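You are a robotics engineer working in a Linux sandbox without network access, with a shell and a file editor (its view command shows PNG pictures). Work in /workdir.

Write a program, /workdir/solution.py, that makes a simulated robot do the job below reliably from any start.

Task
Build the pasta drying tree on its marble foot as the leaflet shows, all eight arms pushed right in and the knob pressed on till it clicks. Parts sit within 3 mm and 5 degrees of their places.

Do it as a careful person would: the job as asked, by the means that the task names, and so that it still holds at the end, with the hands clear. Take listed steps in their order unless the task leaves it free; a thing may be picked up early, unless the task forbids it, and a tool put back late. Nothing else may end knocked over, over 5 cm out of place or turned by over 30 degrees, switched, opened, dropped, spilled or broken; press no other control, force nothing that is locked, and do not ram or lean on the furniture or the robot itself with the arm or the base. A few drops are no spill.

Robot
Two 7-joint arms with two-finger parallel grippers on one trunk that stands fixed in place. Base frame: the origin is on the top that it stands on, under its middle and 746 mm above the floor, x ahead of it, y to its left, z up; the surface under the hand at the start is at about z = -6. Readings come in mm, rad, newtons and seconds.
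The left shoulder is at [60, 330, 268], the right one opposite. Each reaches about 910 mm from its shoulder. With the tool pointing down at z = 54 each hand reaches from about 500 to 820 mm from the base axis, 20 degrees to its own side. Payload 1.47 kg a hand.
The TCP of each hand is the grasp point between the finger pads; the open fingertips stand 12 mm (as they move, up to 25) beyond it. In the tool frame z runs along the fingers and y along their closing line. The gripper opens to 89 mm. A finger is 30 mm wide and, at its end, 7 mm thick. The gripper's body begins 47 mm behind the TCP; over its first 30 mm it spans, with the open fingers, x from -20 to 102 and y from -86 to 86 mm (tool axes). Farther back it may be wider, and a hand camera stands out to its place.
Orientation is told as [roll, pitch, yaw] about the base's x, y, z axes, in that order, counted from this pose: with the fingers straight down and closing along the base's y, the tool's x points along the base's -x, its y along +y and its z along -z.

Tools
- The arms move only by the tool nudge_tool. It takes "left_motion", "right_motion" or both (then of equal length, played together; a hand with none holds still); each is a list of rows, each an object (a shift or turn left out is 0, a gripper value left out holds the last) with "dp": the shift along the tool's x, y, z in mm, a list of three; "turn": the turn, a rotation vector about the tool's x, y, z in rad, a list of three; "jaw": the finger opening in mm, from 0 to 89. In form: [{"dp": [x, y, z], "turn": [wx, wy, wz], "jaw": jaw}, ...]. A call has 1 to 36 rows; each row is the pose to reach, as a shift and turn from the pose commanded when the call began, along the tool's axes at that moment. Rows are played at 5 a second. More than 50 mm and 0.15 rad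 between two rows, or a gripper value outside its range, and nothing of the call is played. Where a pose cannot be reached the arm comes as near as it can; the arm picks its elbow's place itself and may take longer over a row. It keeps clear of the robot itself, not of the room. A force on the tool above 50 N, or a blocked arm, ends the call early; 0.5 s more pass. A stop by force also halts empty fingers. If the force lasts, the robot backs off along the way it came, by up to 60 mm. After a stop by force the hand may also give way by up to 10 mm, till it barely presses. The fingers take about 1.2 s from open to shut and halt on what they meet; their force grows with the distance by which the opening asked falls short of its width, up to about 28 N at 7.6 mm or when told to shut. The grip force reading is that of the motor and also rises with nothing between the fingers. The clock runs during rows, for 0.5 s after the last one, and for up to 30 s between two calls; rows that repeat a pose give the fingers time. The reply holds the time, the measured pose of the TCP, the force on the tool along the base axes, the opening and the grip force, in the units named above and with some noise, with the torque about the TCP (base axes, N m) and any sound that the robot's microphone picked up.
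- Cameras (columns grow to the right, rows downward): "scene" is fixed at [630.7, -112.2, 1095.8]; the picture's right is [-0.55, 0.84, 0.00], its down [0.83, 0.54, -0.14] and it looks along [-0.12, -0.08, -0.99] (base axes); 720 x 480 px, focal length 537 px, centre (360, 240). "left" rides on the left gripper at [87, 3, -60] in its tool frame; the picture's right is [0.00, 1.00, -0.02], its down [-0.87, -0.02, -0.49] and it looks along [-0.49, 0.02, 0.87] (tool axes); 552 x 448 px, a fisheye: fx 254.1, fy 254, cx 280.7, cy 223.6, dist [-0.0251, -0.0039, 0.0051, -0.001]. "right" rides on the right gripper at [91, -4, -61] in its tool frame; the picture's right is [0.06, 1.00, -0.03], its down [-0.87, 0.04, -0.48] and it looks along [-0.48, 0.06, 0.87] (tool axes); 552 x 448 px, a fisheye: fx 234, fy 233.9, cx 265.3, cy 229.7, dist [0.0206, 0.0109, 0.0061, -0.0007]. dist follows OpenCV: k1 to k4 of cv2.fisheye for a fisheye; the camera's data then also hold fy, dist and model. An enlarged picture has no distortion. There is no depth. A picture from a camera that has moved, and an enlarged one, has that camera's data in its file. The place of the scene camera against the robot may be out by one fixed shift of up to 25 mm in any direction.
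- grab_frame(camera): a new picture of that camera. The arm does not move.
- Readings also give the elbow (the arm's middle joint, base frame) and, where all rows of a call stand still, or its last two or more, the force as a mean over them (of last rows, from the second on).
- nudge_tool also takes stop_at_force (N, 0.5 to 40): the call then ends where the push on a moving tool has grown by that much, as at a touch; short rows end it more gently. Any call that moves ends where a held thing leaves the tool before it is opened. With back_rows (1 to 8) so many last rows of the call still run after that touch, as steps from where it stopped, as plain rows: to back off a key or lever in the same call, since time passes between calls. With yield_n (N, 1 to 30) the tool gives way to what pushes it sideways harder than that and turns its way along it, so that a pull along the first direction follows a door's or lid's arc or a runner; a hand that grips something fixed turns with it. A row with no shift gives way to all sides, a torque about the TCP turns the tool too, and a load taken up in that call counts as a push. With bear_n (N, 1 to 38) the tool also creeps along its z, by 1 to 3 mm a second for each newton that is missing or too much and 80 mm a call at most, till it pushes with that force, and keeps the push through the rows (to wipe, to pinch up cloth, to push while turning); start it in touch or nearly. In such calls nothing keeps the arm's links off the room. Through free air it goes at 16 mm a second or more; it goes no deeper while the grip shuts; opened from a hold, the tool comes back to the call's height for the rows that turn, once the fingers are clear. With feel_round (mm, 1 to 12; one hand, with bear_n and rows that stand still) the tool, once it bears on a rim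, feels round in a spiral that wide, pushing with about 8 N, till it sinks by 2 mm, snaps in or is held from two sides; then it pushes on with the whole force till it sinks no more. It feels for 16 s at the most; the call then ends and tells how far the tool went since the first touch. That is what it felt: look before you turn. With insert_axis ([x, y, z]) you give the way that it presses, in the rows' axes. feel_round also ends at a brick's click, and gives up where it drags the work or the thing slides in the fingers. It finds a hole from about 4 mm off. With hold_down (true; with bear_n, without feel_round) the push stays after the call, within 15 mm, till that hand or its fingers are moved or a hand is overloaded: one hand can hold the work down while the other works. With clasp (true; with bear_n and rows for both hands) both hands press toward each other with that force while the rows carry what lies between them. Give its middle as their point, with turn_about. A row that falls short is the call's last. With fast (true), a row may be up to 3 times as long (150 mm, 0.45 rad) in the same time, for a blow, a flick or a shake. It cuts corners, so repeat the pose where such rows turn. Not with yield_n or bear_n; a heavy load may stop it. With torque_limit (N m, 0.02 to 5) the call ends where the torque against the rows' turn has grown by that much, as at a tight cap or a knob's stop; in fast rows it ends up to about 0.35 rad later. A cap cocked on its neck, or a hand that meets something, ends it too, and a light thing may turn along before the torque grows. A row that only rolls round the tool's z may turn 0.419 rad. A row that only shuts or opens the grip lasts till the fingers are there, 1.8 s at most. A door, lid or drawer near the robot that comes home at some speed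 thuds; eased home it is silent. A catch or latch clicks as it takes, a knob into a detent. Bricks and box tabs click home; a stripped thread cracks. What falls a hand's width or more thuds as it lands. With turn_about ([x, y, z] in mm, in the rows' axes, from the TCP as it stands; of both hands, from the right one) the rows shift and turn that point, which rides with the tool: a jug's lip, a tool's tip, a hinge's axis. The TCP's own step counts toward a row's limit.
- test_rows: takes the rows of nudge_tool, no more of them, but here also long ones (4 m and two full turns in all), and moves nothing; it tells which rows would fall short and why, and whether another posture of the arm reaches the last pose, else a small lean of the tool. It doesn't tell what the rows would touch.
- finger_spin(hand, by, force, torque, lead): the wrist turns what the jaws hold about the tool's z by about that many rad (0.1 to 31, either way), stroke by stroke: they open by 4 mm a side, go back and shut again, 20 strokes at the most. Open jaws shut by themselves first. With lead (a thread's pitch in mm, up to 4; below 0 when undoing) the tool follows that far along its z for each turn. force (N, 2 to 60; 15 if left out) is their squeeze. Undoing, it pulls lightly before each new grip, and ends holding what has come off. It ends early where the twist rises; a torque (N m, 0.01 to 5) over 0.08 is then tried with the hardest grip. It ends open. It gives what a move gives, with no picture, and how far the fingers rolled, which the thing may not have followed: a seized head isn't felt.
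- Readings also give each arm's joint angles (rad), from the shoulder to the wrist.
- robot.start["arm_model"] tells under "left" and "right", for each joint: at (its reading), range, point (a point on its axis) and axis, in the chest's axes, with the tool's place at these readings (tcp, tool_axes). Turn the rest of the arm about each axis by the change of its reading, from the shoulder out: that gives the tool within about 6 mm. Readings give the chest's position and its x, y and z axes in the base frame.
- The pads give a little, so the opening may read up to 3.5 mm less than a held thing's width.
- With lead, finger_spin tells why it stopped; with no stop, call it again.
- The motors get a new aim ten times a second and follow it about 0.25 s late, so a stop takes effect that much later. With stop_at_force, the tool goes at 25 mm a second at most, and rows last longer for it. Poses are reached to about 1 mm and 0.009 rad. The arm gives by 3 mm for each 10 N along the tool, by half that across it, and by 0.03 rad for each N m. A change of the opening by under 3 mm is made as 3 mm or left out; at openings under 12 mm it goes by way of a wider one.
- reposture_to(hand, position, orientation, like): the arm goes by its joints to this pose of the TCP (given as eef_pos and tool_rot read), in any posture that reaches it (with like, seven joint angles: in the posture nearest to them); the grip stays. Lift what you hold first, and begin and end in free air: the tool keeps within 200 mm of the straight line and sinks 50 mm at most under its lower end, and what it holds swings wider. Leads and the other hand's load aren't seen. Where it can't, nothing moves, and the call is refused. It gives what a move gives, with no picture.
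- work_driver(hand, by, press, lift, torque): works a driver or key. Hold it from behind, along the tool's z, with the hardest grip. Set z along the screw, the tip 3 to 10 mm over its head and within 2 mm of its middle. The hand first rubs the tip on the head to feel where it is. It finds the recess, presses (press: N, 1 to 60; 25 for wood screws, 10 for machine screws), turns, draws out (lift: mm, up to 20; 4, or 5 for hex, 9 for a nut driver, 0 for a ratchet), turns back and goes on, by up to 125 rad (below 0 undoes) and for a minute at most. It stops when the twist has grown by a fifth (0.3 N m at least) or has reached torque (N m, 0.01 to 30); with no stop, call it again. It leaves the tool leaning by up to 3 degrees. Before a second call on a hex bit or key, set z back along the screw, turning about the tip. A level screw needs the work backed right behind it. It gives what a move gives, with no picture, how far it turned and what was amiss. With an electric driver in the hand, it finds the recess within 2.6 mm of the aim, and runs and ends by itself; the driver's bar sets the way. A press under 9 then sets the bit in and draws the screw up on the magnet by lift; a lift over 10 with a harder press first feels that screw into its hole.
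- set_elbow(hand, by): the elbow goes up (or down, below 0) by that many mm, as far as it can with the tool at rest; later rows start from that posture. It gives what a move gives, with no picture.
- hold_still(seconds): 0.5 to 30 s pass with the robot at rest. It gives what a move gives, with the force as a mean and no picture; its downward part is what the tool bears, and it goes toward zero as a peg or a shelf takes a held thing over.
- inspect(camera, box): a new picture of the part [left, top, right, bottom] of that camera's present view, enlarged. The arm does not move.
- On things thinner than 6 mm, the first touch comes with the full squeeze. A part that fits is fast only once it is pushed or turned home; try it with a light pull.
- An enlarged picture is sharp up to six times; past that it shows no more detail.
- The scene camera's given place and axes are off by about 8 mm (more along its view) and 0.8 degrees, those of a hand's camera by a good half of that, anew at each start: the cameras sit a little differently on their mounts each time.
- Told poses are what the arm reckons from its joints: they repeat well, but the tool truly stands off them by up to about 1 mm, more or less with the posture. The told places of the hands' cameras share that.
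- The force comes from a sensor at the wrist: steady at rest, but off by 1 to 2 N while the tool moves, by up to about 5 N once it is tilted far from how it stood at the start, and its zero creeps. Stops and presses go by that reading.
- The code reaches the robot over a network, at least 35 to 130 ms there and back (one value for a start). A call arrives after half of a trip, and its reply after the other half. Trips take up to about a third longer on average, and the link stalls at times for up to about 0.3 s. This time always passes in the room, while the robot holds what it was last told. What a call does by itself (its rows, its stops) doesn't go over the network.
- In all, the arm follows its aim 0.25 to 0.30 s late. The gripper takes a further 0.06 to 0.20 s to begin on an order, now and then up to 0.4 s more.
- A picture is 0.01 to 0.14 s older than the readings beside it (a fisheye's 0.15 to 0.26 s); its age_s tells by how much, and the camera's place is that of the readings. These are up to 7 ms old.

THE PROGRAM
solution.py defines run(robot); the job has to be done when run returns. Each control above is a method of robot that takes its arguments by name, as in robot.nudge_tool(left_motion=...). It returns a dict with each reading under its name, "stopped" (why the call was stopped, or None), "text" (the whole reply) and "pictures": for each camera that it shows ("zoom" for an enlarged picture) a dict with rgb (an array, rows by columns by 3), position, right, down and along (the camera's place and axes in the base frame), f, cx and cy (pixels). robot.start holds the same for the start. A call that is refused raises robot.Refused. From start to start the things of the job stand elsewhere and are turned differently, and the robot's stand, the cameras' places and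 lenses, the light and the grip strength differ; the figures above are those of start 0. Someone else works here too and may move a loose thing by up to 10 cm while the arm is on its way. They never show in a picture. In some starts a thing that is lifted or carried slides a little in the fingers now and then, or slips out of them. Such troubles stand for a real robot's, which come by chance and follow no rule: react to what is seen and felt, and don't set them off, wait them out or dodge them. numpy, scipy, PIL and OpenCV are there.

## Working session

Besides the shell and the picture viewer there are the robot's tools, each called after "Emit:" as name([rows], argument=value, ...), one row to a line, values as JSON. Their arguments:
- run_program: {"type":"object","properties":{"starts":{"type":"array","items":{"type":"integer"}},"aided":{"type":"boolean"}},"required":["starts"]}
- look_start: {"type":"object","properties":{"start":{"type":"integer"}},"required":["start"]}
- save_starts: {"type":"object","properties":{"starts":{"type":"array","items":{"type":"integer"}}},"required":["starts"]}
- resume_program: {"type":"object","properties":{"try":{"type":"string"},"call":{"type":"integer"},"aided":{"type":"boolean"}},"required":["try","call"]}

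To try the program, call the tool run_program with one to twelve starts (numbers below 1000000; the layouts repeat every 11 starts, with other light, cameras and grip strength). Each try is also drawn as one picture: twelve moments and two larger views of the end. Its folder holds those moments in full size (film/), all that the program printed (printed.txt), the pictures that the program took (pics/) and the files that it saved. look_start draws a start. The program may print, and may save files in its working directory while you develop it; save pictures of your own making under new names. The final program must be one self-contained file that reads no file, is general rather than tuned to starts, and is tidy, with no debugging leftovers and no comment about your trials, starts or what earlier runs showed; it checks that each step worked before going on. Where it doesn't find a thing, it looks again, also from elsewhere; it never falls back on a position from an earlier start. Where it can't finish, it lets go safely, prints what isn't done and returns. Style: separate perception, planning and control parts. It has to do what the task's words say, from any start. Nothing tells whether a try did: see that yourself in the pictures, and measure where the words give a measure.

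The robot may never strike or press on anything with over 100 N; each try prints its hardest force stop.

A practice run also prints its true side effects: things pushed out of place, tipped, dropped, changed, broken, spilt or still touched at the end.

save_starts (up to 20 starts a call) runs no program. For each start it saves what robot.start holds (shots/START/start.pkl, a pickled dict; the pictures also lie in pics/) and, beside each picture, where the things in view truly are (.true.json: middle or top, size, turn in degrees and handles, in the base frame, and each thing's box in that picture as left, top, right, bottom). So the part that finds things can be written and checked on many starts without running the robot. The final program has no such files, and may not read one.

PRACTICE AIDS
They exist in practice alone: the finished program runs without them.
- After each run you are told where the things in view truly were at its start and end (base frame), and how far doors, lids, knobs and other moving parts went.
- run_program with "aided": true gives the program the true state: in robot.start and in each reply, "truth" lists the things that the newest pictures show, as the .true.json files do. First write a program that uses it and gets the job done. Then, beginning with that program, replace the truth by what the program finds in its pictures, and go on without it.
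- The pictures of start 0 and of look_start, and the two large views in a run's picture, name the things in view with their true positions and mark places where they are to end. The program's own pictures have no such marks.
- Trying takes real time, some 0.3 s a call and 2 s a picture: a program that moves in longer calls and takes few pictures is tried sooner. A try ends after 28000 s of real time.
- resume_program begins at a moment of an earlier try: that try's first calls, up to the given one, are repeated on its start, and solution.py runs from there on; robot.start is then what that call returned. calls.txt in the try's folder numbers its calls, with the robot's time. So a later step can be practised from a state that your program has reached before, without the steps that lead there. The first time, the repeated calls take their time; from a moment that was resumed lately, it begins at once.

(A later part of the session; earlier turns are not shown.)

```bash
cd /workdir && sed -n 330,855p src/c_planning.py
```

```text
        alive = np.arange(len(poses))
        for k, opening in enumerate(np.broadcast_to(jaw, poses.shape[1])):
            Q, reached = (arm.follow(poses[alive, k], postures[alive, k - 1]) if k
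                          else arm.solve(poses[:, 0], swing))
            postures[alive, k] = Q
            gap = np.minimum(self.gaps(hand, Q, rods, opening, fingers=fingers).min(1), 130 * arm.freedom(Q))
            room[alive] = np.where(reached, np.minimum(room[alive], gap), -np.inf)
            alive = alive[room[alive] >= MARGIN]
            if not len(alive):
                break
        cost = np.repeat([option[1] for option in options], len(swings))
        cost = cost + np.maximum(0, np.abs(postures[:, 0] - COMFORT[0]) - COMFORT[1]) @ COMFORT[2]
        cost += sum(20 * (apart(postures[:, 0], posture) < 0.2) for side, posture in self.balked if side == hand)
        marks = np.where(room >= MARGIN, 100 + room - cost, -np.inf)
        picks = marks.reshape(len(options), -1).argmax(1) + len(swings) * np.arange(len(options))
        return [Choice(marks[n], hand, poses[n], postures[n], option[2]) for n, option in zip(picks, options)]

    def vias(self, hand, start, goal, spread):
        """Random postures by which a way from start to goal may lead, those of the least detour first."""
        arm, random = self.arms[hand], self.random
        seeds = start + np.clip(random.uniform(-0.4, 1.4, (200, 1)), 0, 1) * (goal - start)
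        seeds[::2, 6] = random.uniform(*sorted([start[6], goal[6]]), 100)
        tools = arm.tool(seeds)
        tools[:, :2, 3] += random.normal(0, spread, (200, 2)) * random.uniform(0, 1, (200, 1))
        tools[:, 2, 3] += (400 - tools[:, 2, 3]) * random.uniform(0, 1, 200)
        raised = seeds + random.normal(0, spread / 400, (200, 7))
        raised[:, 1:6] += (self.rest[hand] - seeds)[:, 1:6] * random.uniform(0, 1.1, (200, 1))
        vias = np.vstack([arm.follow(tools, seeds, rounds=5)[0], raised, self.rest[hand]])
        vias = vias[arm.freedom(vias) > 0.05]
        return vias[np.argsort(apart(vias, start) + apart(vias, goal))]

    def path(self, hand, start, goal, rods, jaw, load=(), margins=MARGIN * np.array([2, 1, 1, 0.3, 0.3])):
        """Postures that lead from start to goal along straight lines in joint space, or None."""
        gaps = partial(self.gaps, hand, rods=np.vstack([self.obstacles(), rods]), jaw=jaw, load=load)
        ends = np.array([start, goal])
        at_ends = gaps(ends)

        def free(Q, margin):
            near_ends = at_ends - 3 + 20 * apart(Q[:, None], ends)[..., None]
            return np.all(gaps(Q) >= np.minimum(margin, near_ends.min(1)), 1)

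        for margin, spread in zip(margins, (60, 100, 200, 150, 300)):
            vias = self.vias(hand, start, goal, spread)
            if margin <= MARGIN:
                vias = np.vstack([self.way_back[hand], vias])
            route = find_route(start, goal, vias, partial(free, margin=margin))
            if route:
                self.way_back[hand] = np.array([start, *route])[::-1]
                return route
        return None

    def is_open(self, choice, jaw, rods):
        """Whether a roomy way leads from an arm's rest to where a choice begins."""
        hand = choice.hand
        return bool(self.path(hand, self.rest[hand], choice.postures[0], rods, jaw, margins=[2 * MARGIN] * 2))


class Tactics:
    """The ways to do each step of the job, and the best of them."""

    def __init__(self, world, planner):
        self.world, self.planner = world, planner

    def vantages(self, hand, target, distance, leans=(-30,), rolls=(0,)):
        """Ways to aim a hand's camera at a point, the best first."""
        camera = self.planner.arms[hand].camera
        options = []
        for azimuth, lean, roll in itertools.product(range(0, 360, 30), leans, rolls):
            tool = tool_pose(target, azimuth * DEG, lean * DEG, roll * DEG)
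            options.append(([tool @ pose(-apply(camera, UP * distance))], 0, None))
        return ranked(self.planner.rate(hand, options, 70, swings=SWINGS[:3], fingers=True))

    def calibration_tour(self, hand):
        """Looks at the foot from near and far, with the hand turned in as different ways as the arm easily allows."""
        def vantages(distances):
            for distance in distances:
                choices = self.vantages(hand, origin(self.world.foot), distance, (-45, -25, 5), (-22, 0, 22))
                if len(choices) >= 12:
                    break
            return [choice for choice in choices if choice.mark > choices[0].mark - 18]

        def novelty(choice):
            handy = np.abs(choice.postures[0] - tour[0].postures[0]).max() < 1.7
            turns = [turn_of(inverse(choice.poses[0]) @ other.poses[0]) for other in tour]
            return handy * np.linalg.norm(np.multiply(turns, [1, 1, 0.6]), axis=1).min()

        near, far = vantages((180, 215, 250)), vantages((360, 320))
        tour = near[:1]
        for choices in (near, near, far, far) if near and far else ():
            tour.append(max(choices, key=novelty))
        return sorted(tour, key=lambda choice: choice.postures[0, 6])

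    def step_aside(self, hand, posture, jaw):
        """A free step across a hand's view, in the tool's frame, for a second look; None if there is none."""
        planner = self.planner
        steps = np.array([pose([0, side, -back]) for side in (55, -55, 35, -35) for back in (0, 25)])
        rods = np.vstack([planner.obstacles(), planner.parked(OTHER[hand])])
        room = planner.room(hand, posture, planner.arms[hand].tool(posture[None]) @ steps, rods, jaw)
        return steps[np.minimum(room, 2 * MARGIN).argmax()] if room.max() > MARGIN else None

    def site(self):
        """The place among the parts, nearest to the foot, at which both hands have room to work on the tree."""
        world, s = self.world, self.world.scale
        here = origin(world.foot)
        shifts = np.array([r * heading(a) for r in range(0, 240, 6) for a in np.arange(36) * 10 * DEG])
        places = (here + shifts)[:, :2]
        crown = (DISC_RADIUS + DOWEL_LENGTH - HOLE_DEPTH) * s
        lack = np.maximum(0, crown + 65 - np.linalg.norm(places, axis=1))
        lack += 3 * np.maximum(0, beyond_hull(world.outline, places) + 0.6 * FOOT_RADIUS)
        for arm in self.planner.arms.values():
            reach = np.linalg.norm(places - arm.base[:2], axis=1)
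            lack += np.maximum(0, 330 - reach) + np.maximum(0, reach - 560)
        things = [(world.on_axis(part, z)[:2], radius) for kind, radius, heights in
                  (("head", 45, [0]), ("knob", 20, [0]), ("dowel", 35, [-65, 0, 65]))
                  for part in world.loose[kind] for z in heights]
        for place, radius in things:
            least = min(FOOT_RADIUS * s + radius + 8, np.linalg.norm(here[:2] - place))
            for share in (0.5, 1.0):
                lack += 5 * np.maximum(0, least - np.linalg.norm((here + share * shifts)[:, :2] - place, axis=1))
        return shifted(world.foot, shifts[np.argmin(3 * lack + np.linalg.norm(shifts, axis=1))])

    def stand(self):
        """The foot's pose at the site, turned so that the first dowel has a hole within easy reach."""
        world, site = self.world, self.site()
        grasp, _, taken = self.grasps("dowel", pose_along(UP * (world.table + REST_HEIGHT), X))[0]
        with world.supposing(head=site @ pose(UP * (POST_LENGTH - 2 * TENON_LENGTH) * world.scale)):
            marks = np.array([[self.fitting(hand, hole, inverse(grasp) @ taken)[0].mark
                               for hole in (np.arange(24) + 0.5) / 3] for hand in OTHER])
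        marks = np.clip(np.minimum(marks, np.roll(marks, 1, 1)).max(0), 0, EASY).reshape(4, 6).max(0)
        steps = max(range(-3, 3), key=lambda k: marks[k] - 2 * abs(k))
        return site @ pose(turn=UP * steps * 15 * DEG)

    def grasps(self, kind, part, grade=0):
        """Tool poses that hold a loose part, each with a cost and the part's pose as it is taken."""
        world = self.world

        def at(point, azimuth, lean, lowest, roll=0.0):
            tool = tool_pose(point, azimuth, lean, roll)
            below = FINGERTIP * abs(tool[2, 2]) + 15 * abs(tool[2, 0]) + (OPENING[kind] / 2 + 7) * abs(tool[2, 1])
            return backed(tool, (lowest + below - point[2]) / abs(tool[2, 2]))

        if is_tipped(kind, part):
            return self.corner_grasps(kind, part, SPINS[kind][grade])
        if kind in ROUND and grade == 2:
            return self.corner_grasps(kind, part, range(-90, 90, 15))
        if kind == "head":
            lowest = world.on_axis(part, DISC_TOP)[2] + 1.5
            return [(at(world.on_axis(part, 60), azimuth * DEG, lean * DEG, lowest), 2 * abs(lean), part)
                    for azimuth in range(0, 360, 30) for lean in LEANS[kind][grade]]
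        if kind == "knob":
            return [(at(world.on_axis(part, 12), azimuth * DEG, lean * DEG, part[2, 3] + 4), 0.4 * abs(lean), part)
                    for azimuth in range(0, 360, 30) for lean in LEANS[kind][grade]]
        found = []
        for end in (1, -1):
            taken = pose_along(origin(part), end * axis(part))
            azimuth = bearing(axis(taken))
            if kind == "post":
                found += [(at(world.on_axis(taken, 12), azimuth + np.pi, -lean * DEG, origin(part)[2] - 10),
                           abs(lean - 45), taken) for lean in LEANS[kind][grade]]
                continue
            for along, lean, roll, cost in DOWEL_GRIPS[grade]:
                point, flip = world.on_axis(taken, along), -1 if lean < 0 else 1
                grasp = at(point, bearing(flip * axis(taken)), lean * DEG - flip * np.arcsin(axis(taken)[2]),
                           max(point[2] - 9.5 - 0.25 * abs(roll), world.table + 1), roll * DEG)
                depth = bite(inverse(grasp) @ taken)
                on_rail = along > RAIL_SPAN / 2 - 20 and point[2] - world.table > 12
                if depth > LEAST_BITE + 1 or grade == 2:
                    cost += 2 * max(0, 7 - depth) + 30 * on_rail + 7 * self.crowding(grasp, OPENING[kind], part)
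                    found.append((grasp, cost, taken @ pose(turn=-UP * flip * ROLL_CREEP * roll * DEG)))
        return found

    def corner_grasps(self, kind, part, spins):
        """Grips with the corners of the fingertips across a knob, or the neck or collar of a head, however it
        lies. They cost the less the more upright the hand can set it down."""
        world, tilt = self.world, tilt_of(part)
        if kind == "knob":
            place, facing, most = np.r_[world.on_axis(part, 11)[:2], world.lowest(kind, part) + 3], 0, 90 * DEG
        elif tilt < 110 * DEG:
            place, facing, most = world.on_axis(part, DISC_TOP + 2), tilt, 92 * DEG
        else:
            place, facing, most = world.on_axis(part, COLLAR_TOP - 2), tilt - np.pi, 62 * DEG
        face, found = pose(place, UP * bearing(axis(part))) @ pose(turn=Y * facing), []
        for side, lean in itertools.product((1, -1), np.linspace(*LOW_LEANS, 7)):
            slant = side * lean - facing
            tip = [-11 * np.sin(slant), 0, 15 * abs(np.sin(slant))]
            grip = backed(tool_pose(tip, bearing(side * X), side * slant), FINGERTIP)
            held = inverse(face @ grip) @ part
            _, still, rocking = setting_down(kind, held)
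            for spin in spins if abs(slant) < most else ():
                grasp = face @ pose(turn=UP * spin * DEG) @ grip
                cost = (still + rocking + abs(spin) * is_tipped(kind, part)) / 3 + 8 * abs(slant)
                found.append((grasp, cost, grasp @ held))
        return found

    def crowding(self, tool, jaw, dowel):
        """How deep the backs of the fingers would cut into the other dowels."""
        world = self.world
        line = np.outer(range(-78, 79, 4), UP) * world.scale
        points = [apply(other, line) for other in world.loose["dowel"] if not same_place(other, dowel)]
        points = apply(inverse(tool), np.reshape(points, (-1, 3)))
        points[:, :2] = np.abs(points[:, :2])
        corners = np.array([(15, 7, FINGERTIP), (15, 14, 15)]) + Y * jaw / 2
        gaps = np.linalg.norm(np.maximum(points[:, None] - corners, 0), axis=-1)
        return (DOWEL_RADIUS * world.scale + 0.5 - gaps).max(initial=0)

    def futility(self, tool):
        """The cost of trying again where, or just as, it has been tried in vain."""
        changes = [inverse(tool) @ other for other in self.world.futile]
        return sum((12 + 18 * (np.linalg.norm(turn_of(change)) < 9 * DEG)) * (np.linalg.norm(origin(change)) < 16)
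                   for change in changes)

    @staticmethod
    def approach(kind, grasp):
        """Tool poses to look at a part, to stand over it and to grip it."""
        over = shifted(grasp, UP * 24) if kind == "dowel" else backed(shifted(grasp, UP * 10), 28)
        return [over @ pose([0, np.clip(-170 * grasp[2, 1], -30, 30), -60]), over, grasp]

    def takings(self, kind, part, hands):
        """Ways to take a part, the best first. The option of each is the part's pose in the hand."""
        choices, jaws = [], [PEEPING, OPENING[kind], OPENING[kind]]
        for grade, enough in enumerate((122, 85, 0)):
            options = [(self.approach(kind, grasp), cost + self.futility(grasp), inverse(grasp) @ taken)
                       for grasp, cost, taken in self.grasps(kind, part, grade)]
            swings = SWINGS if grade < 2 else np.linspace(-1.5, 1.5, 13)
            choices += [choice for hand in hands
                        for choice in self.planner.rate(hand, options, jaws, without=kind, swings=swings)]
            usable = ranked(choices)
            if kind == "dowel" and self.is_jammed(part):
                usable = self.with_pinning(usable, part)
            if best(usable).mark > enough:
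                break
        return usable

    def mounting(self, hand, kind, held):
        """The way to bring the post, head or knob down onto its place: over it, home, and what may follow."""
        world, s = self.world, self.world.scale
        grip = inverse(held)
        options = []
        if kind == "post":
            for k in range(4):
                home = world.foot @ pose(UP * (POST_LENGTH / 2 - TENON_LENGTH) * s, UP * k * np.pi / 2) @ grip
                moved = world.stand @ inverse(world.foot) @ home
                options.append(([shifted(home, UP * 60), home, moved, backed(moved, 70)], 0, None))
        elif kind == "head":
            if tilt_of(held) < 157 * DEG:
                return Choice(-np.inf)
            top = world.foot @ pose(UP * (POST_LENGTH - 2 * TENON_LENGTH) * s)
            for k, other in itertools.product(range(8), (np.pi / 4, -np.pi / 4)):
                home = top @ pose(turn=UP * k * np.pi / 4) @ grip
                options.append(([shifted(home, UP * 60), home, turned(home, origin(top), other)], 0, other))
        else:
            for k in range(12):
< truncated lines 253-293 >
...r other in self.world.stuck)

    def is_on_rails(self, dowel):
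        return abs(dowel[2, 2]) < 2.5 * DEG and dowel[2, 3] - self.world.table > 12

    def is_jammed(self, dowel):
        """A dowel that lies level but askew on its rest is likely to be jammed between the lugs."""
        return self.has_stuck(dowel) or (self.is_on_rails(dowel) and 8 < abs(self.splay(dowel)) < 30)

    def may_have_rolled(self, dowel):
        """Whether a dowel lies other than squarely on a rest that has been left in peace."""
        shaken = any(np.linalg.norm(origin(dowel) - origin(other)) < 150 for other in self.world.stuck)
        return shaken or self.world.upset or not self.is_on_rails(dowel) or abs(self.splay(dowel)) > 8

    def jam_points(self, dowel):
        """Where a jammed dowel crosses the rails: between its lugs, and where it splays out."""
        rail = np.copysign(RAIL_SPAN / 2, self.splay(dowel))
        return self.world.on_axis(dowel, -rail), self.world.on_axis(dowel, rail)

    def rest_of(self, dowel):
        """A pose on top of a dowel's rest, midway between its rails, with z along its mates."""
        world, mates = self.world, np.array(self.mates(dowel) or [dowel])
        skew = np.median(wrap(bearing(axis(mates)) - bearing(axis(dowel)), np.pi))
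        top = world.table + (REST_HEIGHT - DOWEL_RADIUS) * world.scale
        rest = pose_along([*origin(dowel)[:2], top], heading(bearing(axis(dowel)) + skew))
        return rest @ pose(UP * np.median(apply(inverse(rest), origin(mates))[:, 2]))

    def unhooking(self, dowel):
        """Moves that free a jammed dowel: the end that splays out rises and swings in, then the other rises."""
        pinched, free = self.jam_points(dowel)
        hinge = 7 * DEG * unit(np.cross(free - pinched, UP))
        raised = pose(pinched, hinge) @ pose(-pinched)
        swung = turned(raised, pinched, 0.7 * wrap(bearing(axis(self.rest_of(dowel))) - bearing(axis(dowel))))
        return [raised, swung, swung @ pose(free, -hinge) @ pose(-free)]

    def leverage(self, dowel, grip, pin):
        """The moment with which a grip can prise up a jammed dowel before its rest tips, for each newton that
        pins the rest down."""
        pinched, free = self.jam_points(dowel)
        (_, _, lifted), (_, aside, pinned) = apply(inverse(pose_along(pinched, free - pinched)), [grip, pin])
        endwise = (RAIL_SPAN + 6 - pinned) / max(RAIL_SPAN + 6 - lifted, 1)
        return min(pinned, lifted * endwise, lifted * (1 - abs(aside) / RAIL_LENGTH))

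    def pins(self, dowel):
        """Ways to set shut fingertips on a rail of a dowel's rest, between its dowels. The option of each is the
        point that they touch."""
        rest, options = self.rest_of(dowel), []
        slots = np.sort([origin(inverse(rest) @ other)[1] for other in [dowel] + self.mates(dowel)])
        points = [apply(rest, [0, gap, side * self.world.scale * RAIL_SPAN / 2])
                  for gap in (slots[1:] + slots[:-1]) / 2 for side in (-1, 1)]
        for point, quarter, lean, roll in itertools.product(points, range(4), (-45, -25, 0, 15), range(-32, 33, 16)):
            tool = tool_pose(point, bearing(axis(rest)) + quarter * np.pi / 2, lean * DEG, roll * DEG)
            tool = tool @ pose([*np.clip(4 * tool[2, :2], -1, 1) * [13, 5], -FINGERTIP])
            crowding = self.crowding(tool, 0, dowel)
            if crowding < 1.5:
                cost = (abs(lean) + abs(roll)) / 15 + 15 * crowding + self.futility(tool)
                options.append(([backed(shifted(tool, UP * 70), 90), shifted(tool, UP * 25), tool], cost, point))
        columns = {hand: self.planner.parked(OTHER[hand])[:COLUMN_BALLS] for hand in OTHER}
        return ranked(choice for hand, swing in itertools.product(OTHER, SWINGS[:3])
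                      for choice in self.planner.rate(hand, options, 0, columns[hand], swings=[swing]))

    def pinning(self, taking, dowel, pins):
        """The best of the pins by which the other hand can hold down the rest while a dowel is taken from it."""
        planner, helper = self.planner, OTHER[taking.hand]
        grip = apply(taking.poses[2], UP * (FINGERTIP - 6))
        rods = np.vstack([planner.arm_rods(taking.hand, posture, 18) for posture in taking.postures[1:]])
        pins = [pin for pin in pins if pin.hand == helper]
        for k in (2, 1, 0):
            postures = np.reshape([pin.postures[k] for pin in pins], (-1, 7))
            rooms = rod_gaps(*planner.arms[helper].balls(postures, 0, fingers=False), rods)
            pins = [replace(pin, mark=pin.mark - max(0, 2 * MARGIN - room) / 2)
                    for pin, room in zip(pins, rooms) if room >= MARGIN]
        pins = ranked(replace(pin, mark=pin.mark - 3 * max(0, 13 - self.leverage(dowel, grip, pin.option)))
                      for pin in pins)
        return next((pin for pin in pins[:2] if planner.is_open(pin, 0, rods)), Choice(-np.inf))

    def with_pinning(self, takings, dowel):
        """Ways to take a jammed dowel, marked down where the other hand can't well hold the rest."""
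        choices, pins, unpinned = [], self.pins(dowel), -np.inf if self.has_stuck(dowel) else 60
        for taking in takings[:30]:
            if taking.mark > best(choices).mark + 5:
                mark = min(taking.mark, max(self.pinning(taking, dowel, pins).mark, unpinned))
                choices.append(replace(taking, mark=mark))
        return ranked(choices)

    def knob_is_handy(self, knob):
        """Whether the knob is still easy to get at with arms all round the tree."""
        with self.world.supposing(filled=np.arange(0, 8, 0.25)):
            choice = self.taking("knob", knob)
            return choice.mark > 100 and self.planner.is_open(choice, PEEPING, self.planner.parked(OTHER[choice.hand]))

    def free_spots(self, kind):
        """Places among the things on the table where a part could lie, the roomiest and clearest of the tree first."""
        world = self.world
        outline, foot = np.array(world.outline), origin(world.foot)
        xs, ys = map(np.arange, outline.min(0), outline.max(0), (30, 30))
        spots = np.array(list(itertools.product(xs, ys, [world.table])))
        rods = [(*foot, *foot, FOOT_RADIUS * world.scale + 10), (0, 0, 0, 0, 0, 0, 130)]
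        rods += [(*arm.base, *arm.base, 150) for arm in self.planner.arms.values()]
        rods += [(*world.on_axis(part, -70), *world.on_axis(part, 70), 45) for part in world.seen_dowels]
        rods += [(*origin(part), *origin(part), 60) for other in ("head", "knob") for part in world.loose[other]]
        room = np.minimum(15 - beyond_hull(outline, spots), rod_gaps(spots[:, None], 0, np.array(rods)))
        lack = np.maximum(0, {"post": 100, "head": 50, "dowel": 90, "knob": 25}[kind] - room)
        return spots[np.argsort(12 * lack + np.abs(np.linalg.norm(spots - foot, axis=1) - 310))]

    def putting(self, hand, kind, held):
        """The way to lay a part on a free spot from which it is easily taken. The option is its pose there."""
        (lean, tilt, _), choices = setting_down(kind, held), []
        for spot in self.free_spots(kind)[:150]:
            options = []
            for azimuth in range(0, 360, 30):
                part = self.world.laid(kind, tool_pose(spot, azimuth * DEG, lean) @ held, spot)
                tips = apply(part @ inverse(held), [(15, 0, FINGERTIP), (-15, 0, FINGERTIP)])
                tool = shifted(part @ inverse(held), UP * max(0, spot[2] + 3 - tips[:, 2].min()))
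                options.append(([backed(shifted(tool, UP * 25), 45), tool], 0, part))
            ways = ranked(self.planner.rate(hand, options, OPENING[kind]))
            if ways and is_tipped(kind, ways[0].option):
                way, sequel = max(((way, self.taking(kind, way.option)) for way in ways),
                                  key=lambda pair: pair[0].mark / 3 + pair[1].mark)
                if sequel.mark > 0 and setting_down(kind, sequel.option)[1] < tilt:
                    return way
            elif ways and ways[0].mark > 115 and (kind != "knob" or self.knob_is_handy(ways[0].option)):
                return ways[0]
            choices += ways[:1]
        return best(choices[:3])

    def from_above(self, height, jaw, postures):
        """The way to bring fingertips down the head's axis to this height, best from near an arm's present posture."""
        place = self.world.on_axis(self.world.head, height) + UP * FINGERTIP
        options = [([tool_pose(place + UP * rise, azimuth * DEG) for rise in (65, 0)], 0, None)
                   for azimuth in range(0, 360, 30)]
        return handiest([choice for hand in OTHER for choice in self.planner.rate(hand, options, jaw, without="tree")],
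                        postures)

    def neck_grip(self, azimuth):
        return tool_pose(self.world.on_axis(self.world.head, DISC_TOP) + UP * (FINGERTIP + 2), azimuth)

    def push_pose(self, dowel):
        """The tool pose in which the side of the shut fingers touches this dowel's outer end."""
        end = self.world.on_axis(dowel, DOWEL_LENGTH / 2)
        return backed(tool_pose(end + 15 * axis(dowel), bearing(axis(dowel)), -np.arcsin(axis(dowel)[2])), 3)

    def fitting(self, hand, hole, held=None):
        """Ways for one hand to fit the dowel that it holds, or else only to push the one in the hole, and
        for the other hand to hold the head by its neck."""
        seat = self.world.seat(hole)
        pushing = [self.push_pose(seat @ pose(UP * out)) for out in (22, 0)]
        carried = ([shifted(pushing[0], UP * 50)] if held is None else
                   [seat @ pose(UP * out) @ inverse(held) for out in (70, 10)])
        fits = [self.planner.rate(hand, [(carried + pushing, 0, hole)], 21, without="tree", swings=[swing])[0]
                for swing in SWINGS[:3]]
        return self.with_holder(fits, bearing(axis(seat)) + np.array([85, -85]) * DEG)

    def with_holder(self, choices, azimuths):
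        """The best of one hand's choices with the other hand on the head's neck, and the way for that hand."""
        holds = [([shifted(grip, UP * 55), grip], 0, None) for grip in map(self.neck_grip, azimuths)]
        pair = Choice(-np.inf), None
        for choice in ranked(choices):
            if choice.mark > pair[0].mark:
                rods = np.vstack([self.planner.arm_rods(choice.hand, posture, 12) for posture in choice.postures])
                hold = best(self.planner.rate(OTHER[choice.hand], holds, 36, rods, without="tree"))
                if hold.mark > pair[0].mark:
                    pair = replace(choice, mark=min(choice.mark, hold.mark)), hold
        return pair

    def rolls(self, hand, postures, dowel, held):
        """The angles by which a hand can roll the dowel that it holds in a hole, the smallest first."""
        planner, other = self.planner, OTHER[hand]
        angles = ROLL_STEP * np.array(sorted(range(-10, 11), key=abs))
        tools = np.array([dowel @ pose(turn=UP * angle) @ inverse(held) for angle in angles])
        rods = np.vstack([planner.obstacles("tree"), planner.arm_rods(other, postures[other])])
        room = planner.room(hand, postures[hand], tools, rods, 12)
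        return angles[(room >= min(MARGIN, room[0]) - 5) & (np.abs(roll_of(held) + angles) < MOST_ROLL + ROLL_STEP)]

    def root_grip(self, hole, side):
        dowel = self.world.seat(hole)
        return backed(tool_pose(self.world.on_axis(dowel, -22), bearing(side * axis(dowel))), 8)

    def turnings(self, holes, angles, hands=tuple(OTHER)):
        """Ways to grip the dowel in one of the holes at its root and to swing it round the post to these angles."""
        options = []
        for hole, side in itertools.product(holes, (1, -1)):
            path = [turned(self.root_grip(hole, side), origin(self.world.head), angle) for angle in angles]
            options.append(([shifted(path[0], UP * 50), *path, shifted(path[-1], UP * 50)], 0, (hole, side)))
        return [choice for hand in hands for choice in self.planner.rate(hand, options, PEEPING, without="tree")]

    def turning(self, angle, hands):
        return best(self.turnings(self.world.filled, np.linspace(0, angle + np.sign(angle) * TURN_LAG, 5), hands))

    def open_holes(self):
        """The holes whose turn it is: first those along the post's faces, then those between."""
        empty = [hole for hole in range(8) if hole not in self.world.filled]
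        return [hole for hole in empty if hole % 2 == 0] or empty

    def next_arm(self):
        """How far to turn the tree first, and which dowel to take then with which hand. A jammed one comes
        first, while there is room for both hands at its rest."""
        tree = origin(self.world.head)
        dowels = sorted(self.world.loose["dowel"], key=lambda dowel: np.linalg.norm((origin(dowel) - tree)[:2]))

        def offers(dowels, allowance):
            for rank, dowel in enumerate(dowels):
                for taking in self.takings("dowel", dowel, OTHER)[:8] if 4 * rank < allowance() - 3 else ():
                    yield 4 * rank + 100 + AMPLE - taking.mark, taking.hand, taking.option, dowel

        for some in ([dowel for dowel in dowels if self.is_jammed(dowel)], dowels):
            with suppress(Setback):
                return self.best_turn(OTHER, partial(offers, some))
        return self.best_turn(OTHER, partial(offers, dowels), regrip=True)

    def turn_for(self, hand, held):
        """How far the other hand is to turn the tree for a dowel that is in hand."""
        return self.best_turn([OTHER[hand]], lambda allowance: [(0, hand, held, None)])[0]

    def best_turn(self, turners, offers, regrip=False):
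        """The cheapest turn of the tree, hand and dowel among offers of (cost, hand, pose in it, dowel). With
        regrip, the dowel needn't fit a hole as it is taken."""
        world, head = self.world, self.world.head
        least, plan, unease = 200, None, {}
        for steps in sorted(range(-12, 13), key=abs):
            angle, effort = steps * 15 * DEG, 12 + abs(steps) if steps else 0
            if effort > least - 3 or (steps and self.turning(angle, turners).mark < 0):
                continue
            with world.supposing(head=turned(head, origin(head), angle)):
                for cost, hand, held, dowel in offers(lambda: least - effort):
                    for hole in self.open_holes() if effort + cost < least else ():
                        key = (hand, (3 * hole + steps) % 24, *np.round(turn_of(held), 1), round(held[0, 3] / 10))
                        if key not in unease:
                            unease[key] = 0 if regrip else 2 * max(0, EASY - self.fitting(hand, hole, held)[0].mark)
                        if effort + cost + unease[key] < least:
                            least, plan = effort + cost + unease[key], (angle, hand, dowel)
        if plan is None:
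            raise Setback("no dowel can be brought to a hole")
        return plan
```

```bash
cd /workdir && sed -n 1,400p src/e_job.py
```

```text
# ======================================================================================
# The job
# ======================================================================================

WIDTHS = {"post": [POST_WIDTH], "head": [2 * NECK_RADIUS, 2 * COLLAR_RADIUS], "dowel": [2 * DOWEL_RADIUS],
          "knob": [2 * KNOB_RADIUS]}
SURVEY_SPOTS = [(260, 170), (400, -190), (180, -60), (570, -200), (90, 130), (270, 330), (420, 20), (260, -260)]
PECKS = 1.9 * np.array([(0, 0, 0), X, -X, Y, -Y, 2 * X, -2 * X, X + Y, -X - Y, X - Y, Y - X])    # tries round a hole
SEATING_FORCE = 40.0        # more than a dowel's press fit takes
PIVOT_TORQUE = 0.22         # N m: more than pivots a dowel in its hole, less than turns the foot


@dataclass
class Load:
    hand: str
    kind: str
    held: np.ndarray        # the part's pose in the tool's frame
    tipped: bool            # whether it is only held to be stood up
    rolled: bool            # whether it is a dowel that may have rolled from the way in which it fits tightest


class Job:
    def __init__(self, robot):
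        self.rig, self.world = Rig(robot), World()
        self.sight = Sight(self.world, robot.start["pictures"], self.rig.aim)
        self.arms = {hand: ArmModel(robot.start, hand, self.sight.mounts[hand]) for hand in OTHER}
        self.planner = Planner(self.world, self.arms)
        self.tactics = Tactics(self.world, self.planner)
        self.load = None
        self.proud = None           # the hole whose dowel is started but not yet home
        self.crooked = set(range(8))
        self.knob_sits = self.knob_clicked = False
        self.tree_missed = False

    # ---- getting about

    def carried(self, hand):
        load = self.load
        return load_balls(load.kind, load.held, self.world.scale) if load and load.hand == hand else ()

    def go(self, hand, posture):
        rig, other = self.rig, OTHER[hand]
        if np.abs(rig.posture(hand) - posture).max() > 0.02:
            rods = self.planner.arm_rods(other, rig.posture(other), rig.opening(other), self.carried(other))
            route = self.planner.path(hand, rig.posture(hand), posture, rods, rig.opening(hand), self.carried(hand))
            if route is None:
                raise Setback(f"the {hand} arm has no free way")
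            rig.travel(hand, self.arms[hand], route)

    def park(self, hand):
        self.go(hand, self.planner.rest[hand])

    def begin(self, choice, what, jaw=None, alone=True):
        """Brings a hand to the first pose of a choice, with the other hand out of the way."""
        if choice.mark < 0:
            raise Setback(f"no hand can {what}")
        rig, hand = self.rig, choice.hand
        if alone:
            self.park(OTHER[hand])
        if jaw is not None and jaw < rig.opening(hand) - 8:
            rig.grip(hand, jaw)
        try:
            self.go(hand, choice.postures[0])
            rig.reach(hand, choice.poses[0], jaw=jaw)
        except Setback:
            self.planner.balked.append((hand, choice.postures[0]))
            raise
        return hand

    def get_ready(self):
        rig = self.rig
        for hand in OTHER:
            rise = max(0, HEADROOM + 50 - rig.pose(hand)[2, 3])
            rig.move(hand, shifted(rig.aim[hand], UP * rise))
        near = {hand: np.linalg.norm(origin(rig.pose(hand)) - self.arms[OTHER[hand]].base) for hand in OTHER}
        for hand in sorted(OTHER, key=near.get):
            self.park(hand)

    # ---- looking

    def look(self, hand, points=None):
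        """A picture from a hand's camera, enlarged so as to just show the points."""
        rig = self.rig
        box = None if points is None else self.sight.box(hand, rig.pose(hand), points)
        picture = rig.picture(hand, box)
        return self.sight.view(hand, {side: (rig.pose(side), rig.opening(side)) for side in OTHER}, picture)

    def survey(self, wanted):
        """Looks over the table from one place after another till it has seen so many of each kind."""
        world, sight = self.world, self.sight
        hands = [hand for hand in OTHER if not self.carried(hand)]
        found = {kind: [] for kind in wanted}
        for spot in world.missed + SURVEY_SPOTS:
            choice = best(choice for hand in hands
                          for choice in self.tactics.vantages(hand, np.r_[spot, world.table], 440, (-30, -15)))
            lacking = [kind for kind in wanted if len(found[kind]) < wanted[kind]]
            if not lacking:
                break
            if choice.mark > 0:
                view = self.look(self.begin(choice, "look", jaw=89))
                for kind in lacking:
                    self.collect(choice.hand, kind, sight.spot(kind, view, wanted[kind] + 2), found[kind], wanted[kind])
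        world.missed = []
        for kind, parts in found.items():
            if not parts:
                raise Setback(f"no {kind} is to be seen")
            world.loose[kind] = parts
            world.seen_dowels += [part.copy() for part in parts if kind == "dowel"]
            world.outline += [corner[:2] for part in parts for corner in sight.bounds(kind, part, -5)]

    def collect(self, hand, kind, guesses, found, count):
        """Adds to those found the guesses that an enlarged picture bears out."""
        for guess in guesses:
            if len(found) < count and not any(same_place(guess, other) for other in found):
                part = self.sight.fit_loose(kind, guess, [self.look(hand, self.sight.bounds(kind, guess, 28))])
                if part is not None and not any(same_place(part, other) for other in found):
                    found.append(part)

    def measure_foot(self):
        """Finds the foot, the table's height, the kit's size and how the cameras sit on the hands."""
        rig, world = self.rig, self.world
        self.survey({"foot": 1})
        world.foot = world.loose.pop("foot")[0]
        world.foot[2, 3] = world.table + FOOT_HEIGHT
        looks = []
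        for hand in OTHER:
            for choice in self.tactics.calibration_tour(hand):
                self.begin(choice, "look at the foot")
                looks.append((hand, self.look(hand, self.sight.bounds("foot", world.foot, 22))))
        offsets = self.sight.calibrate(looks)
        if offsets is None:
            raise Setback("the looks at the foot don't agree")
        for hand, offset in offsets.items():
            rig.offset[hand] = rig.offset[hand] + offset
            rig.aim[hand] = shifted(rig.aim[hand], offset)

    def find_parts(self):
        self.survey({"post": 1, "head": 1, "knob": 1, "dowel": 8})

    def find_tree(self):
        """Finds the foot again, and with it all that it carries."""
        world = self.world
        choice = best(choice for hand in OTHER if not self.carried(hand)
                      for choice in self.tactics.vantages(hand, origin(world.foot), 480, (-45, -30, -15)))
        hand = self.begin(choice, "look for the foot", jaw=89)
        foot = self.sight.hunt_foot(self.look(hand, self.sight.bounds("foot", world.foot, 100)))
        if foot is None:
            raise Setback("the foot is not to be seen")
        shift = (origin(foot) - origin(world.foot)) * [1, 1, 0]
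        world.foot = shifted(world.foot, shift)
        world.head = None if world.head is None else shifted(world.head, shift)

    def see(self, hand, kind, guess, margin, window=None):
        """The pose of the foot or of a part that stands on it."""
        view = self.look(hand, self.sight.bounds(window or kind, guess, margin))
        found = self.sight.fit(kind, guess, [view], LYING if kind == "foot" else STANDING)
        if found is None:
            self.tree_missed = True
            raise Setback(f"the {kind} is not where it was")
        return found

    def see_head(self, hand):
        world = self.world
        world.head = self.see(hand, "head", world.head, 22)
        world.foot = shifted(world.foot, (origin(world.head) - origin(world.foot)) * [1, 1, 0])

    def locate(self, hand, kind, part):
        """Puts right the pose of a loose part and of those beside it, from where the hand is and from a step aside."""
        rig, world = self.rig, self.world
        here, bounds = rig.aim[hand], self.sight.bounds(kind, part, 18)
        views = []
        aside = self.tactics.step_aside(hand, rig.posture(hand), rig.opening(hand))
        if aside is not None:
            rig.reach(hand, here @ aside)
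            views.append(self.look(hand, bounds))
            rig.reach(hand, here)
        views.append(self.look(hand, bounds))
        for other in world.loose[kind]:
            if np.linalg.norm(origin(other) - origin(part)) < 42:
                found = self.sight.fit_loose(kind, other, views)
                if found is not None:
                    other[:] = found
                elif other is part:
                    self.lose(kind, origin(part))
                    raise Setback(f"the {kind} is not where it was")

    # ---- taking and putting

    def take(self, kind, part, hands=tuple(OTHER)):
        """Looks at a loose part from close by, grips it and lifts it."""
        rig, world = self.rig, self.world
        choice = self.close_in(kind, part, hands)
        hand, (clear, over, grasp) = choice.hand, choice.poses
        rig.reach(hand, over, jaw=OPENING[kind])
        window = self.sight.bounds(kind, part, 25)
        before = self.look(hand, window) if kind == "dowel" else None
        self.grasp(hand, kind, grasp, max(bite(choice.option) - LEAST_BITE, 1.2) if kind == "dowel" else 4.5)
        held = inverse(rig.pose(hand)) @ grasp @ choice.option
        held = pose(origin(held) * [1, 0, 1], np.cross(axis(held), axis(held) * [1, 0, 1])) @ pose(turn=turn_of(held))
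        lain = rig.aim[hand]
        if kind == "dowel" and self.tactics.is_jammed(part):
            self.unhook(choice, part)
        rolled = kind == "dowel" and self.tactics.may_have_rolled(part)
        self.load = Load(hand, kind, held, is_tipped(kind, part), rolled)
        rig.move(hand, shifted(lain, UP * 14), over, step=6)
        self.check_load()
        if before and not self.sight.rest_stayed(part, before, rig.pose(hand) @ held, self.look(hand, window)):
            world.stuck.append(part.copy())
            rig.move(hand, lain, step=3, guard=6, free=False)
            self.let_go(hand, OPENING[kind], over)
            raise Setback("the rest came up with the dowel")
        world.loose[kind] = [other for other in world.loose[kind] if other is not part]
        rig.reach(hand, clear, step=15)

    def close_in(self, kind, part, hands):
        """Brings a hand over a loose part; gives the way to take it as it is seen from there."""
        choice = self.tactics.taking(kind, part, hands)
        for _ in range(3):
            hand = self.begin(choice, f"take the {kind}", jaw=56)
            self.locate(hand, kind, part)
            choice = self.tactics.taking(kind, part, hands, like=choice)
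            if choice.hand == hand and np.abs(choice.postures[0] - self.rig.posture(hand)).max() < ALIKE + 0.1:
                return choice
        raise Setback(f"no grip on the {kind} holds up to a close look")

    def grasp(self, hand, kind, tool, slack=4.5):
        """Lowers the open fingers round a part, to within slack of a pose, and shuts them on it."""
        rig = self.rig
        idle = rig.force(hand)
        for _ in range(2):
            rig.move(hand, tool, step=3, guard=5, free=False)
            self.ease(hand, idle)
            if rig.pose(hand)[2, 3] - tool[2, 3] < slack:
                break
        else:
            self.world.futile.append(tool)
            raise Setback(f"the fingers met something above the {kind}")
        width = rig.grip(hand, 0)
        if not any(-4 < width - usual * self.world.scale < 2.5 for usual in WIDTHS[kind]):
            self.world.futile.append(tool)
            raise Setback(f"the fingers shut to {width} mm, which is not the {kind}")

    def unhook(self, taking, dowel):
        """Works a gripped dowel out from between the lugs while the other hand's fingertips hold the rest down."""
        rig, hand = self.rig, taking.hand
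        choice = self.tactics.pinning(taking, dowel, self.tactics.pins(dowel))
        if choice.mark < 0:
            return
        helper = self.begin(choice, "hold the rest down", jaw=0, alone=False)
        clear, over, touch = choice.poses
        self.world.futile += [touch, taking.poses[2]]
        rig.reach(helper, over, step=12)
        idle = rig.force(helper)
        rig.move(helper, shifted(touch, -UP * 9), step=2, guard=8, free=False)
        for _ in range(3):
            push = rig.force(helper) - idle
            rig.move(helper, shifted(rig.aim[helper], np.clip((push - 26 * UP) / [5, 5, 2], -6, 6)), step=2, free=False)
        for move in [move @ rig.aim[hand] for move in self.tactics.unhooking(dowel)]:
            rig.move(hand, move, step=1.2, free=False)
        rig.move(helper, over, clear, step=12)

    def ease(self, hand, idle):
        """Lifts a hand that bears on something till it just doesn't."""
        for _ in range(3):
            push = (self.rig.force(hand) - idle)[2]
            if push < 1.2:
                return
            self.rig.move(hand, shifted(self.rig.aim[hand], UP * (0.7 + push / 3)), free=False)

    def lose(self, kind, near):
        self.world.loose[kind] = []
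        self.world.missed.append(near[:2])

    def need(self, kind, count=1):
        if not self.world.loose[kind]:
            self.survey({kind: count})

    def check_load(self):
        load = self.load
        if self.rig.opening(load.hand) < WIDTHS[load.kind][0] * self.world.scale - 5:
            self.load, self.world.upset = None, True
            self.lose(load.kind, origin(self.rig.pose(load.hand)))
            raise Setback(f"the {load.kind} slipped out of the fingers")

    def check_hold(self):
        """Sees with the carrying hand's camera how its load lies in the fingers."""
        self.check_load()
        load, tool = self.load, self.rig.pose(self.load.hand)
        view = self.look(load.hand, self.sight.bounds(load.kind, tool @ load.held, 10, held=load.kind != "dowel"))
        self.fit_load(view, (HELD, SLID))

    def fit_load(self, view, spreads):
        view = view.within(self.rig.pose(self.load.hand))
        for spread in spreads:
            held = self.sight.fit(self.load.kind, self.load.held, [view], spread)
            if held is not None:
                self.load.held = held
                return True
        return False

    def aim_load(self, goal, at, step=15):
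        """Brings the load to a pose, truest at this height on its axis."""
        rig, load = self.rig, self.load
        rig.reach(load.hand, goal @ inverse(load.held), step=step)
        error = self.world.on_axis(goal, at) - self.world.on_axis(rig.pose(load.hand) @ load.held, at)
        if np.linalg.norm(error) > 0.45:
            rig.reach(load.hand, shifted(rig.aim[load.hand], error))

    def lower(self, home, at, depth, force):
        """Lowers the load into or onto its place till it bears; tells how far short of home it is."""
        rig, load = self.rig, self.load
        self.aim_load(shifted(home, UP * (depth + 5)), at)
        rig.move(load.hand, shifted(rig.aim[load.hand], -UP * (depth + 5 + force / 3)), step=2, guard=force, free=False)
        self.check_load()
        return self.world.on_axis(rig.pose(load.hand) @ load.held, at)[2] - self.world.on_axis(home, at)[2]

    def let_go(self, hand, jaw, *retreat):
        self.rig.grip(hand, jaw)
        if self.carried(hand):
            self.load = None
        self.rig.reach(hand, *retreat)

    def fetch(self, kind):
        """Takes the post, head or knob, unless it is in hand. One that has tipped over is first stood up."""
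        for _ in range(6):
            if not self.load:
                self.need(kind)
                self.take(kind, self.world.loose[kind][0])
            if not self.load.tipped:
                return
            self.put_down()
        raise Setback(f"the {kind} won't stand up")

    def bring(self, kind):
        """Carries the post, head or knob over its place."""
        self.fetch(kind)
        choice = self.tactics.mounting(self.load.hand, kind, self.load.held)
        self.begin(choice, f"mount the {kind}")
        self.check_load()
        return choice, choice.poses[1] @ self.load.held

    def put_down(self):
        """Puts the load on a free spot of the table from which it is easily taken."""
        rig, load = self.rig, self.load
        self.check_hold()
        choice = self.tactics.putting(load.hand, load.kind, load.held)
        hand = self.begin(choice, f"put the {load.kind} down")
        rig.reach(hand, shifted(choice.poses[1], UP * 12), step=15)
        self.check_load()
        idle = rig.force(hand)
        rig.move(hand, shifted(choice.poses[1], -UP * 4), step=2, guard=3, free=False)
        self.ease(hand, idle)
        self.world.loose[load.kind].append(choice.option)
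        if load.tipped:
            self.lose(load.kind, origin(choice.option))
        self.let_go(hand, OPENING[load.kind], shifted(rig.aim[hand], UP * 15), choice.poses[0])

    # ---- the steps

    def set_post(self):
        rig, world = self.rig, self.world
        if world.post_stands:
            return
        world.stand = self.tactics.stand()
        choice, home = self.bring("post")
        hand = choice.hand
        foot = self.see(hand, "foot", world.foot, 14, "socket")
        foot = pose(origin(foot), UP * bearing(axis(foot, 0)))
        home, world.foot = foot @ inverse(world.foot) @ home, foot
        for offset in PECKS:
            self.check_hold()
            if self.lower(home @ pose(offset), -POST_LENGTH / 2, TENON_LENGTH * world.scale, 14) < 4:
                break
            rig.reach(hand, shifted(rig.aim[hand], UP * 25), step=10)
        else:
            raise Setback("the post won't go into the foot")
        self.shift_foot(hand, home)
        world.post_stands = True
        self.let_go(hand, OPENING["post"], backed(rig.aim[hand], 70))

    def shift_foot(self, hand, post):
        """Slides the foot by the post to where the tree has room."""
        rig, world = self.rig, self.world
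        grip = post @ inverse(self.load.held)
        shift, angle = origin(world.stand) - origin(world.foot), turn_of(inverse(world.foot) @ world.stand)[2]
        shift[2] = 0
        if np.linalg.norm(shift) > 6 or abs(angle) > 8 * DEG:
            play = unit(shift + 1e-6) * min(7, np.linalg.norm(shift) / 2)
            beyond = angle + 3.5 * DEG * np.sign(angle) * (abs(angle) > 8 * DEG)
            way = [shifted(turned(grip, origin(post), share * beyond), share * (shift + play))
                   for share in (0, 0.5, 1)]
            rig.move(hand, *way, step=6, free=False)
            grip, world.foot = (shifted(turned(thing, origin(post), angle), shift) for thing in (grip, world.foot))
        rig.move(hand, grip, step=6, free=False)

    def set_head(self):
        rig, world = self.rig, self.world
        if world.head is not None:
            return
```

```bash
cd /workdir && sed -n 580,625p src/c_planning.py; cat dev/pins.py
```

```text
        else:
            for k in range(12):
                home = pose(world.on_axis(world.head, NECK_TOP), UP * k * np.pi / 6) @ grip
                options.append(([shifted(home, UP * 50), home], 0, None))
        return best(self.planner.rate(hand, options, OPENING[kind], without="tree"))

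    def taking(self, kind, part, hands=tuple(OTHER), like=None):
        """The best way to take a part from which it can also be put in its place; failing that, with a poor mark,
        the best way to get hold of it. One that is like an earlier choice has the edge."""
        def mark(choice):
            alike = like and like.hand == choice.hand and np.abs(like.postures[0] - choice.postures[0]).max() < ALIKE
            return choice.mark + 12 * bool(alike)

        choices = sorted((choice for hand in hands
                          for choice in sorted(self.takings(kind, part, [hand]), key=mark, reverse=True)[:12]),
                         key=mark, reverse=True)
        first = best(choices[:1])
        if is_tipped(kind, part):
            return first
        for least, shortlist in ((112, choices[:12]), (0, choices)):
            for choice in shortlist:
                if kind == "dowel":
                    sequel = best(self.fitting(choice.hand, hole, choice.option)[0] for hole in self.open_holes())
                else:
                    sequel = self.mounting(choice.hand, kind, choice.option)
                if sequel.mark > least:
                    return choice
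        return replace(first, mark=min(first.mark, 1))

    def mates(self, dowel):
        """Where the other dowels of a dowel's rest lie, or have lain."""
        world, loose = self.world, self.world.loose["dowel"]
        gone = [seen for seen in world.seen_dowels if not any(same_place(seen, other) for other in loose)]
        return [other for other in loose + gone if other[2, 3] - world.table > 9
                and np.linalg.norm(origin(other) - origin(dowel)) < 150 and not same_place(other, dowel)]

    def splay(self, dowel):
        """How much farther a dowel is from its mates at the rail on its z side than at the other."""
        ends = [self.world.on_axis(dowel, z) for z in (-RAIL_SPAN / 2, RAIL_SPAN / 2)]
        return np.median([np.diff(np.abs(apply(inverse(mate), ends)[:, 1])) for mate in self.mates(dowel)] or [0])

    def has_stuck(self, dowel):
        return any(same_place(dowel, other) for other in self.world.stuck)

    def is_on_rails(self, dowel):
        return abs(dowel[2, 2]) < 2.5 * DEG and dowel[2, 3] - self.world.table > 12
exec(open('/workdir/dev/why.py').read())
import time
for L in map(int,sys.argv[1].split(',')):
  for seed in range(int(sys.argv[2])):
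    job=make(L,seed); w=job.world; T=job.tactics
    w.stand=T.stand(); w.foot=w.stand; w.post_stands=True; w.loose['post']=[]
    w.head=w.foot@pose(UP*140*w.scale); w.loose['head']=[]
    for d in [d for d in w.loose['dowel'] if T.is_jammed(d)]:
        out=[]; t0=time.time()
        for k in range(4):
            t=T.taking('dowel',d)
            if t.mark<0: out.append('none'); break
            c=T.pinning(t,d,T.pins(d)); A,B=T.jam_points(d); F=inverse(pose_along(A,B-A))
            if c.mark<0: out.append('nopin'); w.stuck.append(d.copy()); continue
            P=c.poses[2]; G=t.poses[2]; an=lambda P:'%d/%d'%(round(np.degrees(np.arcsin(-P[2,0]))),round(np.degrees(np.arcsin(P[2,1]))))
            out.append('%s %.0f/%.0f g%.0f %s pin%s %s c%.1f lev%.0f'%(t.hand[0],t.mark,c.mark,apply(F@G,UP*18)[2],an(G),apply(F@P,UP*24)[[2,1]].round().astype(int).tolist(),an(P),T.crowding(P,0,d),T.leverage(d,apply(G,UP*18),apply(P,UP*24))))
            w.futile+=[P,G]; w.stuck.append(d.copy())
        print('L',L,'s%.2f'%w.scale,'t%.0f'%(time.time()-t0),len(T.pins(d)),' | '.join(out),flush=True)
```

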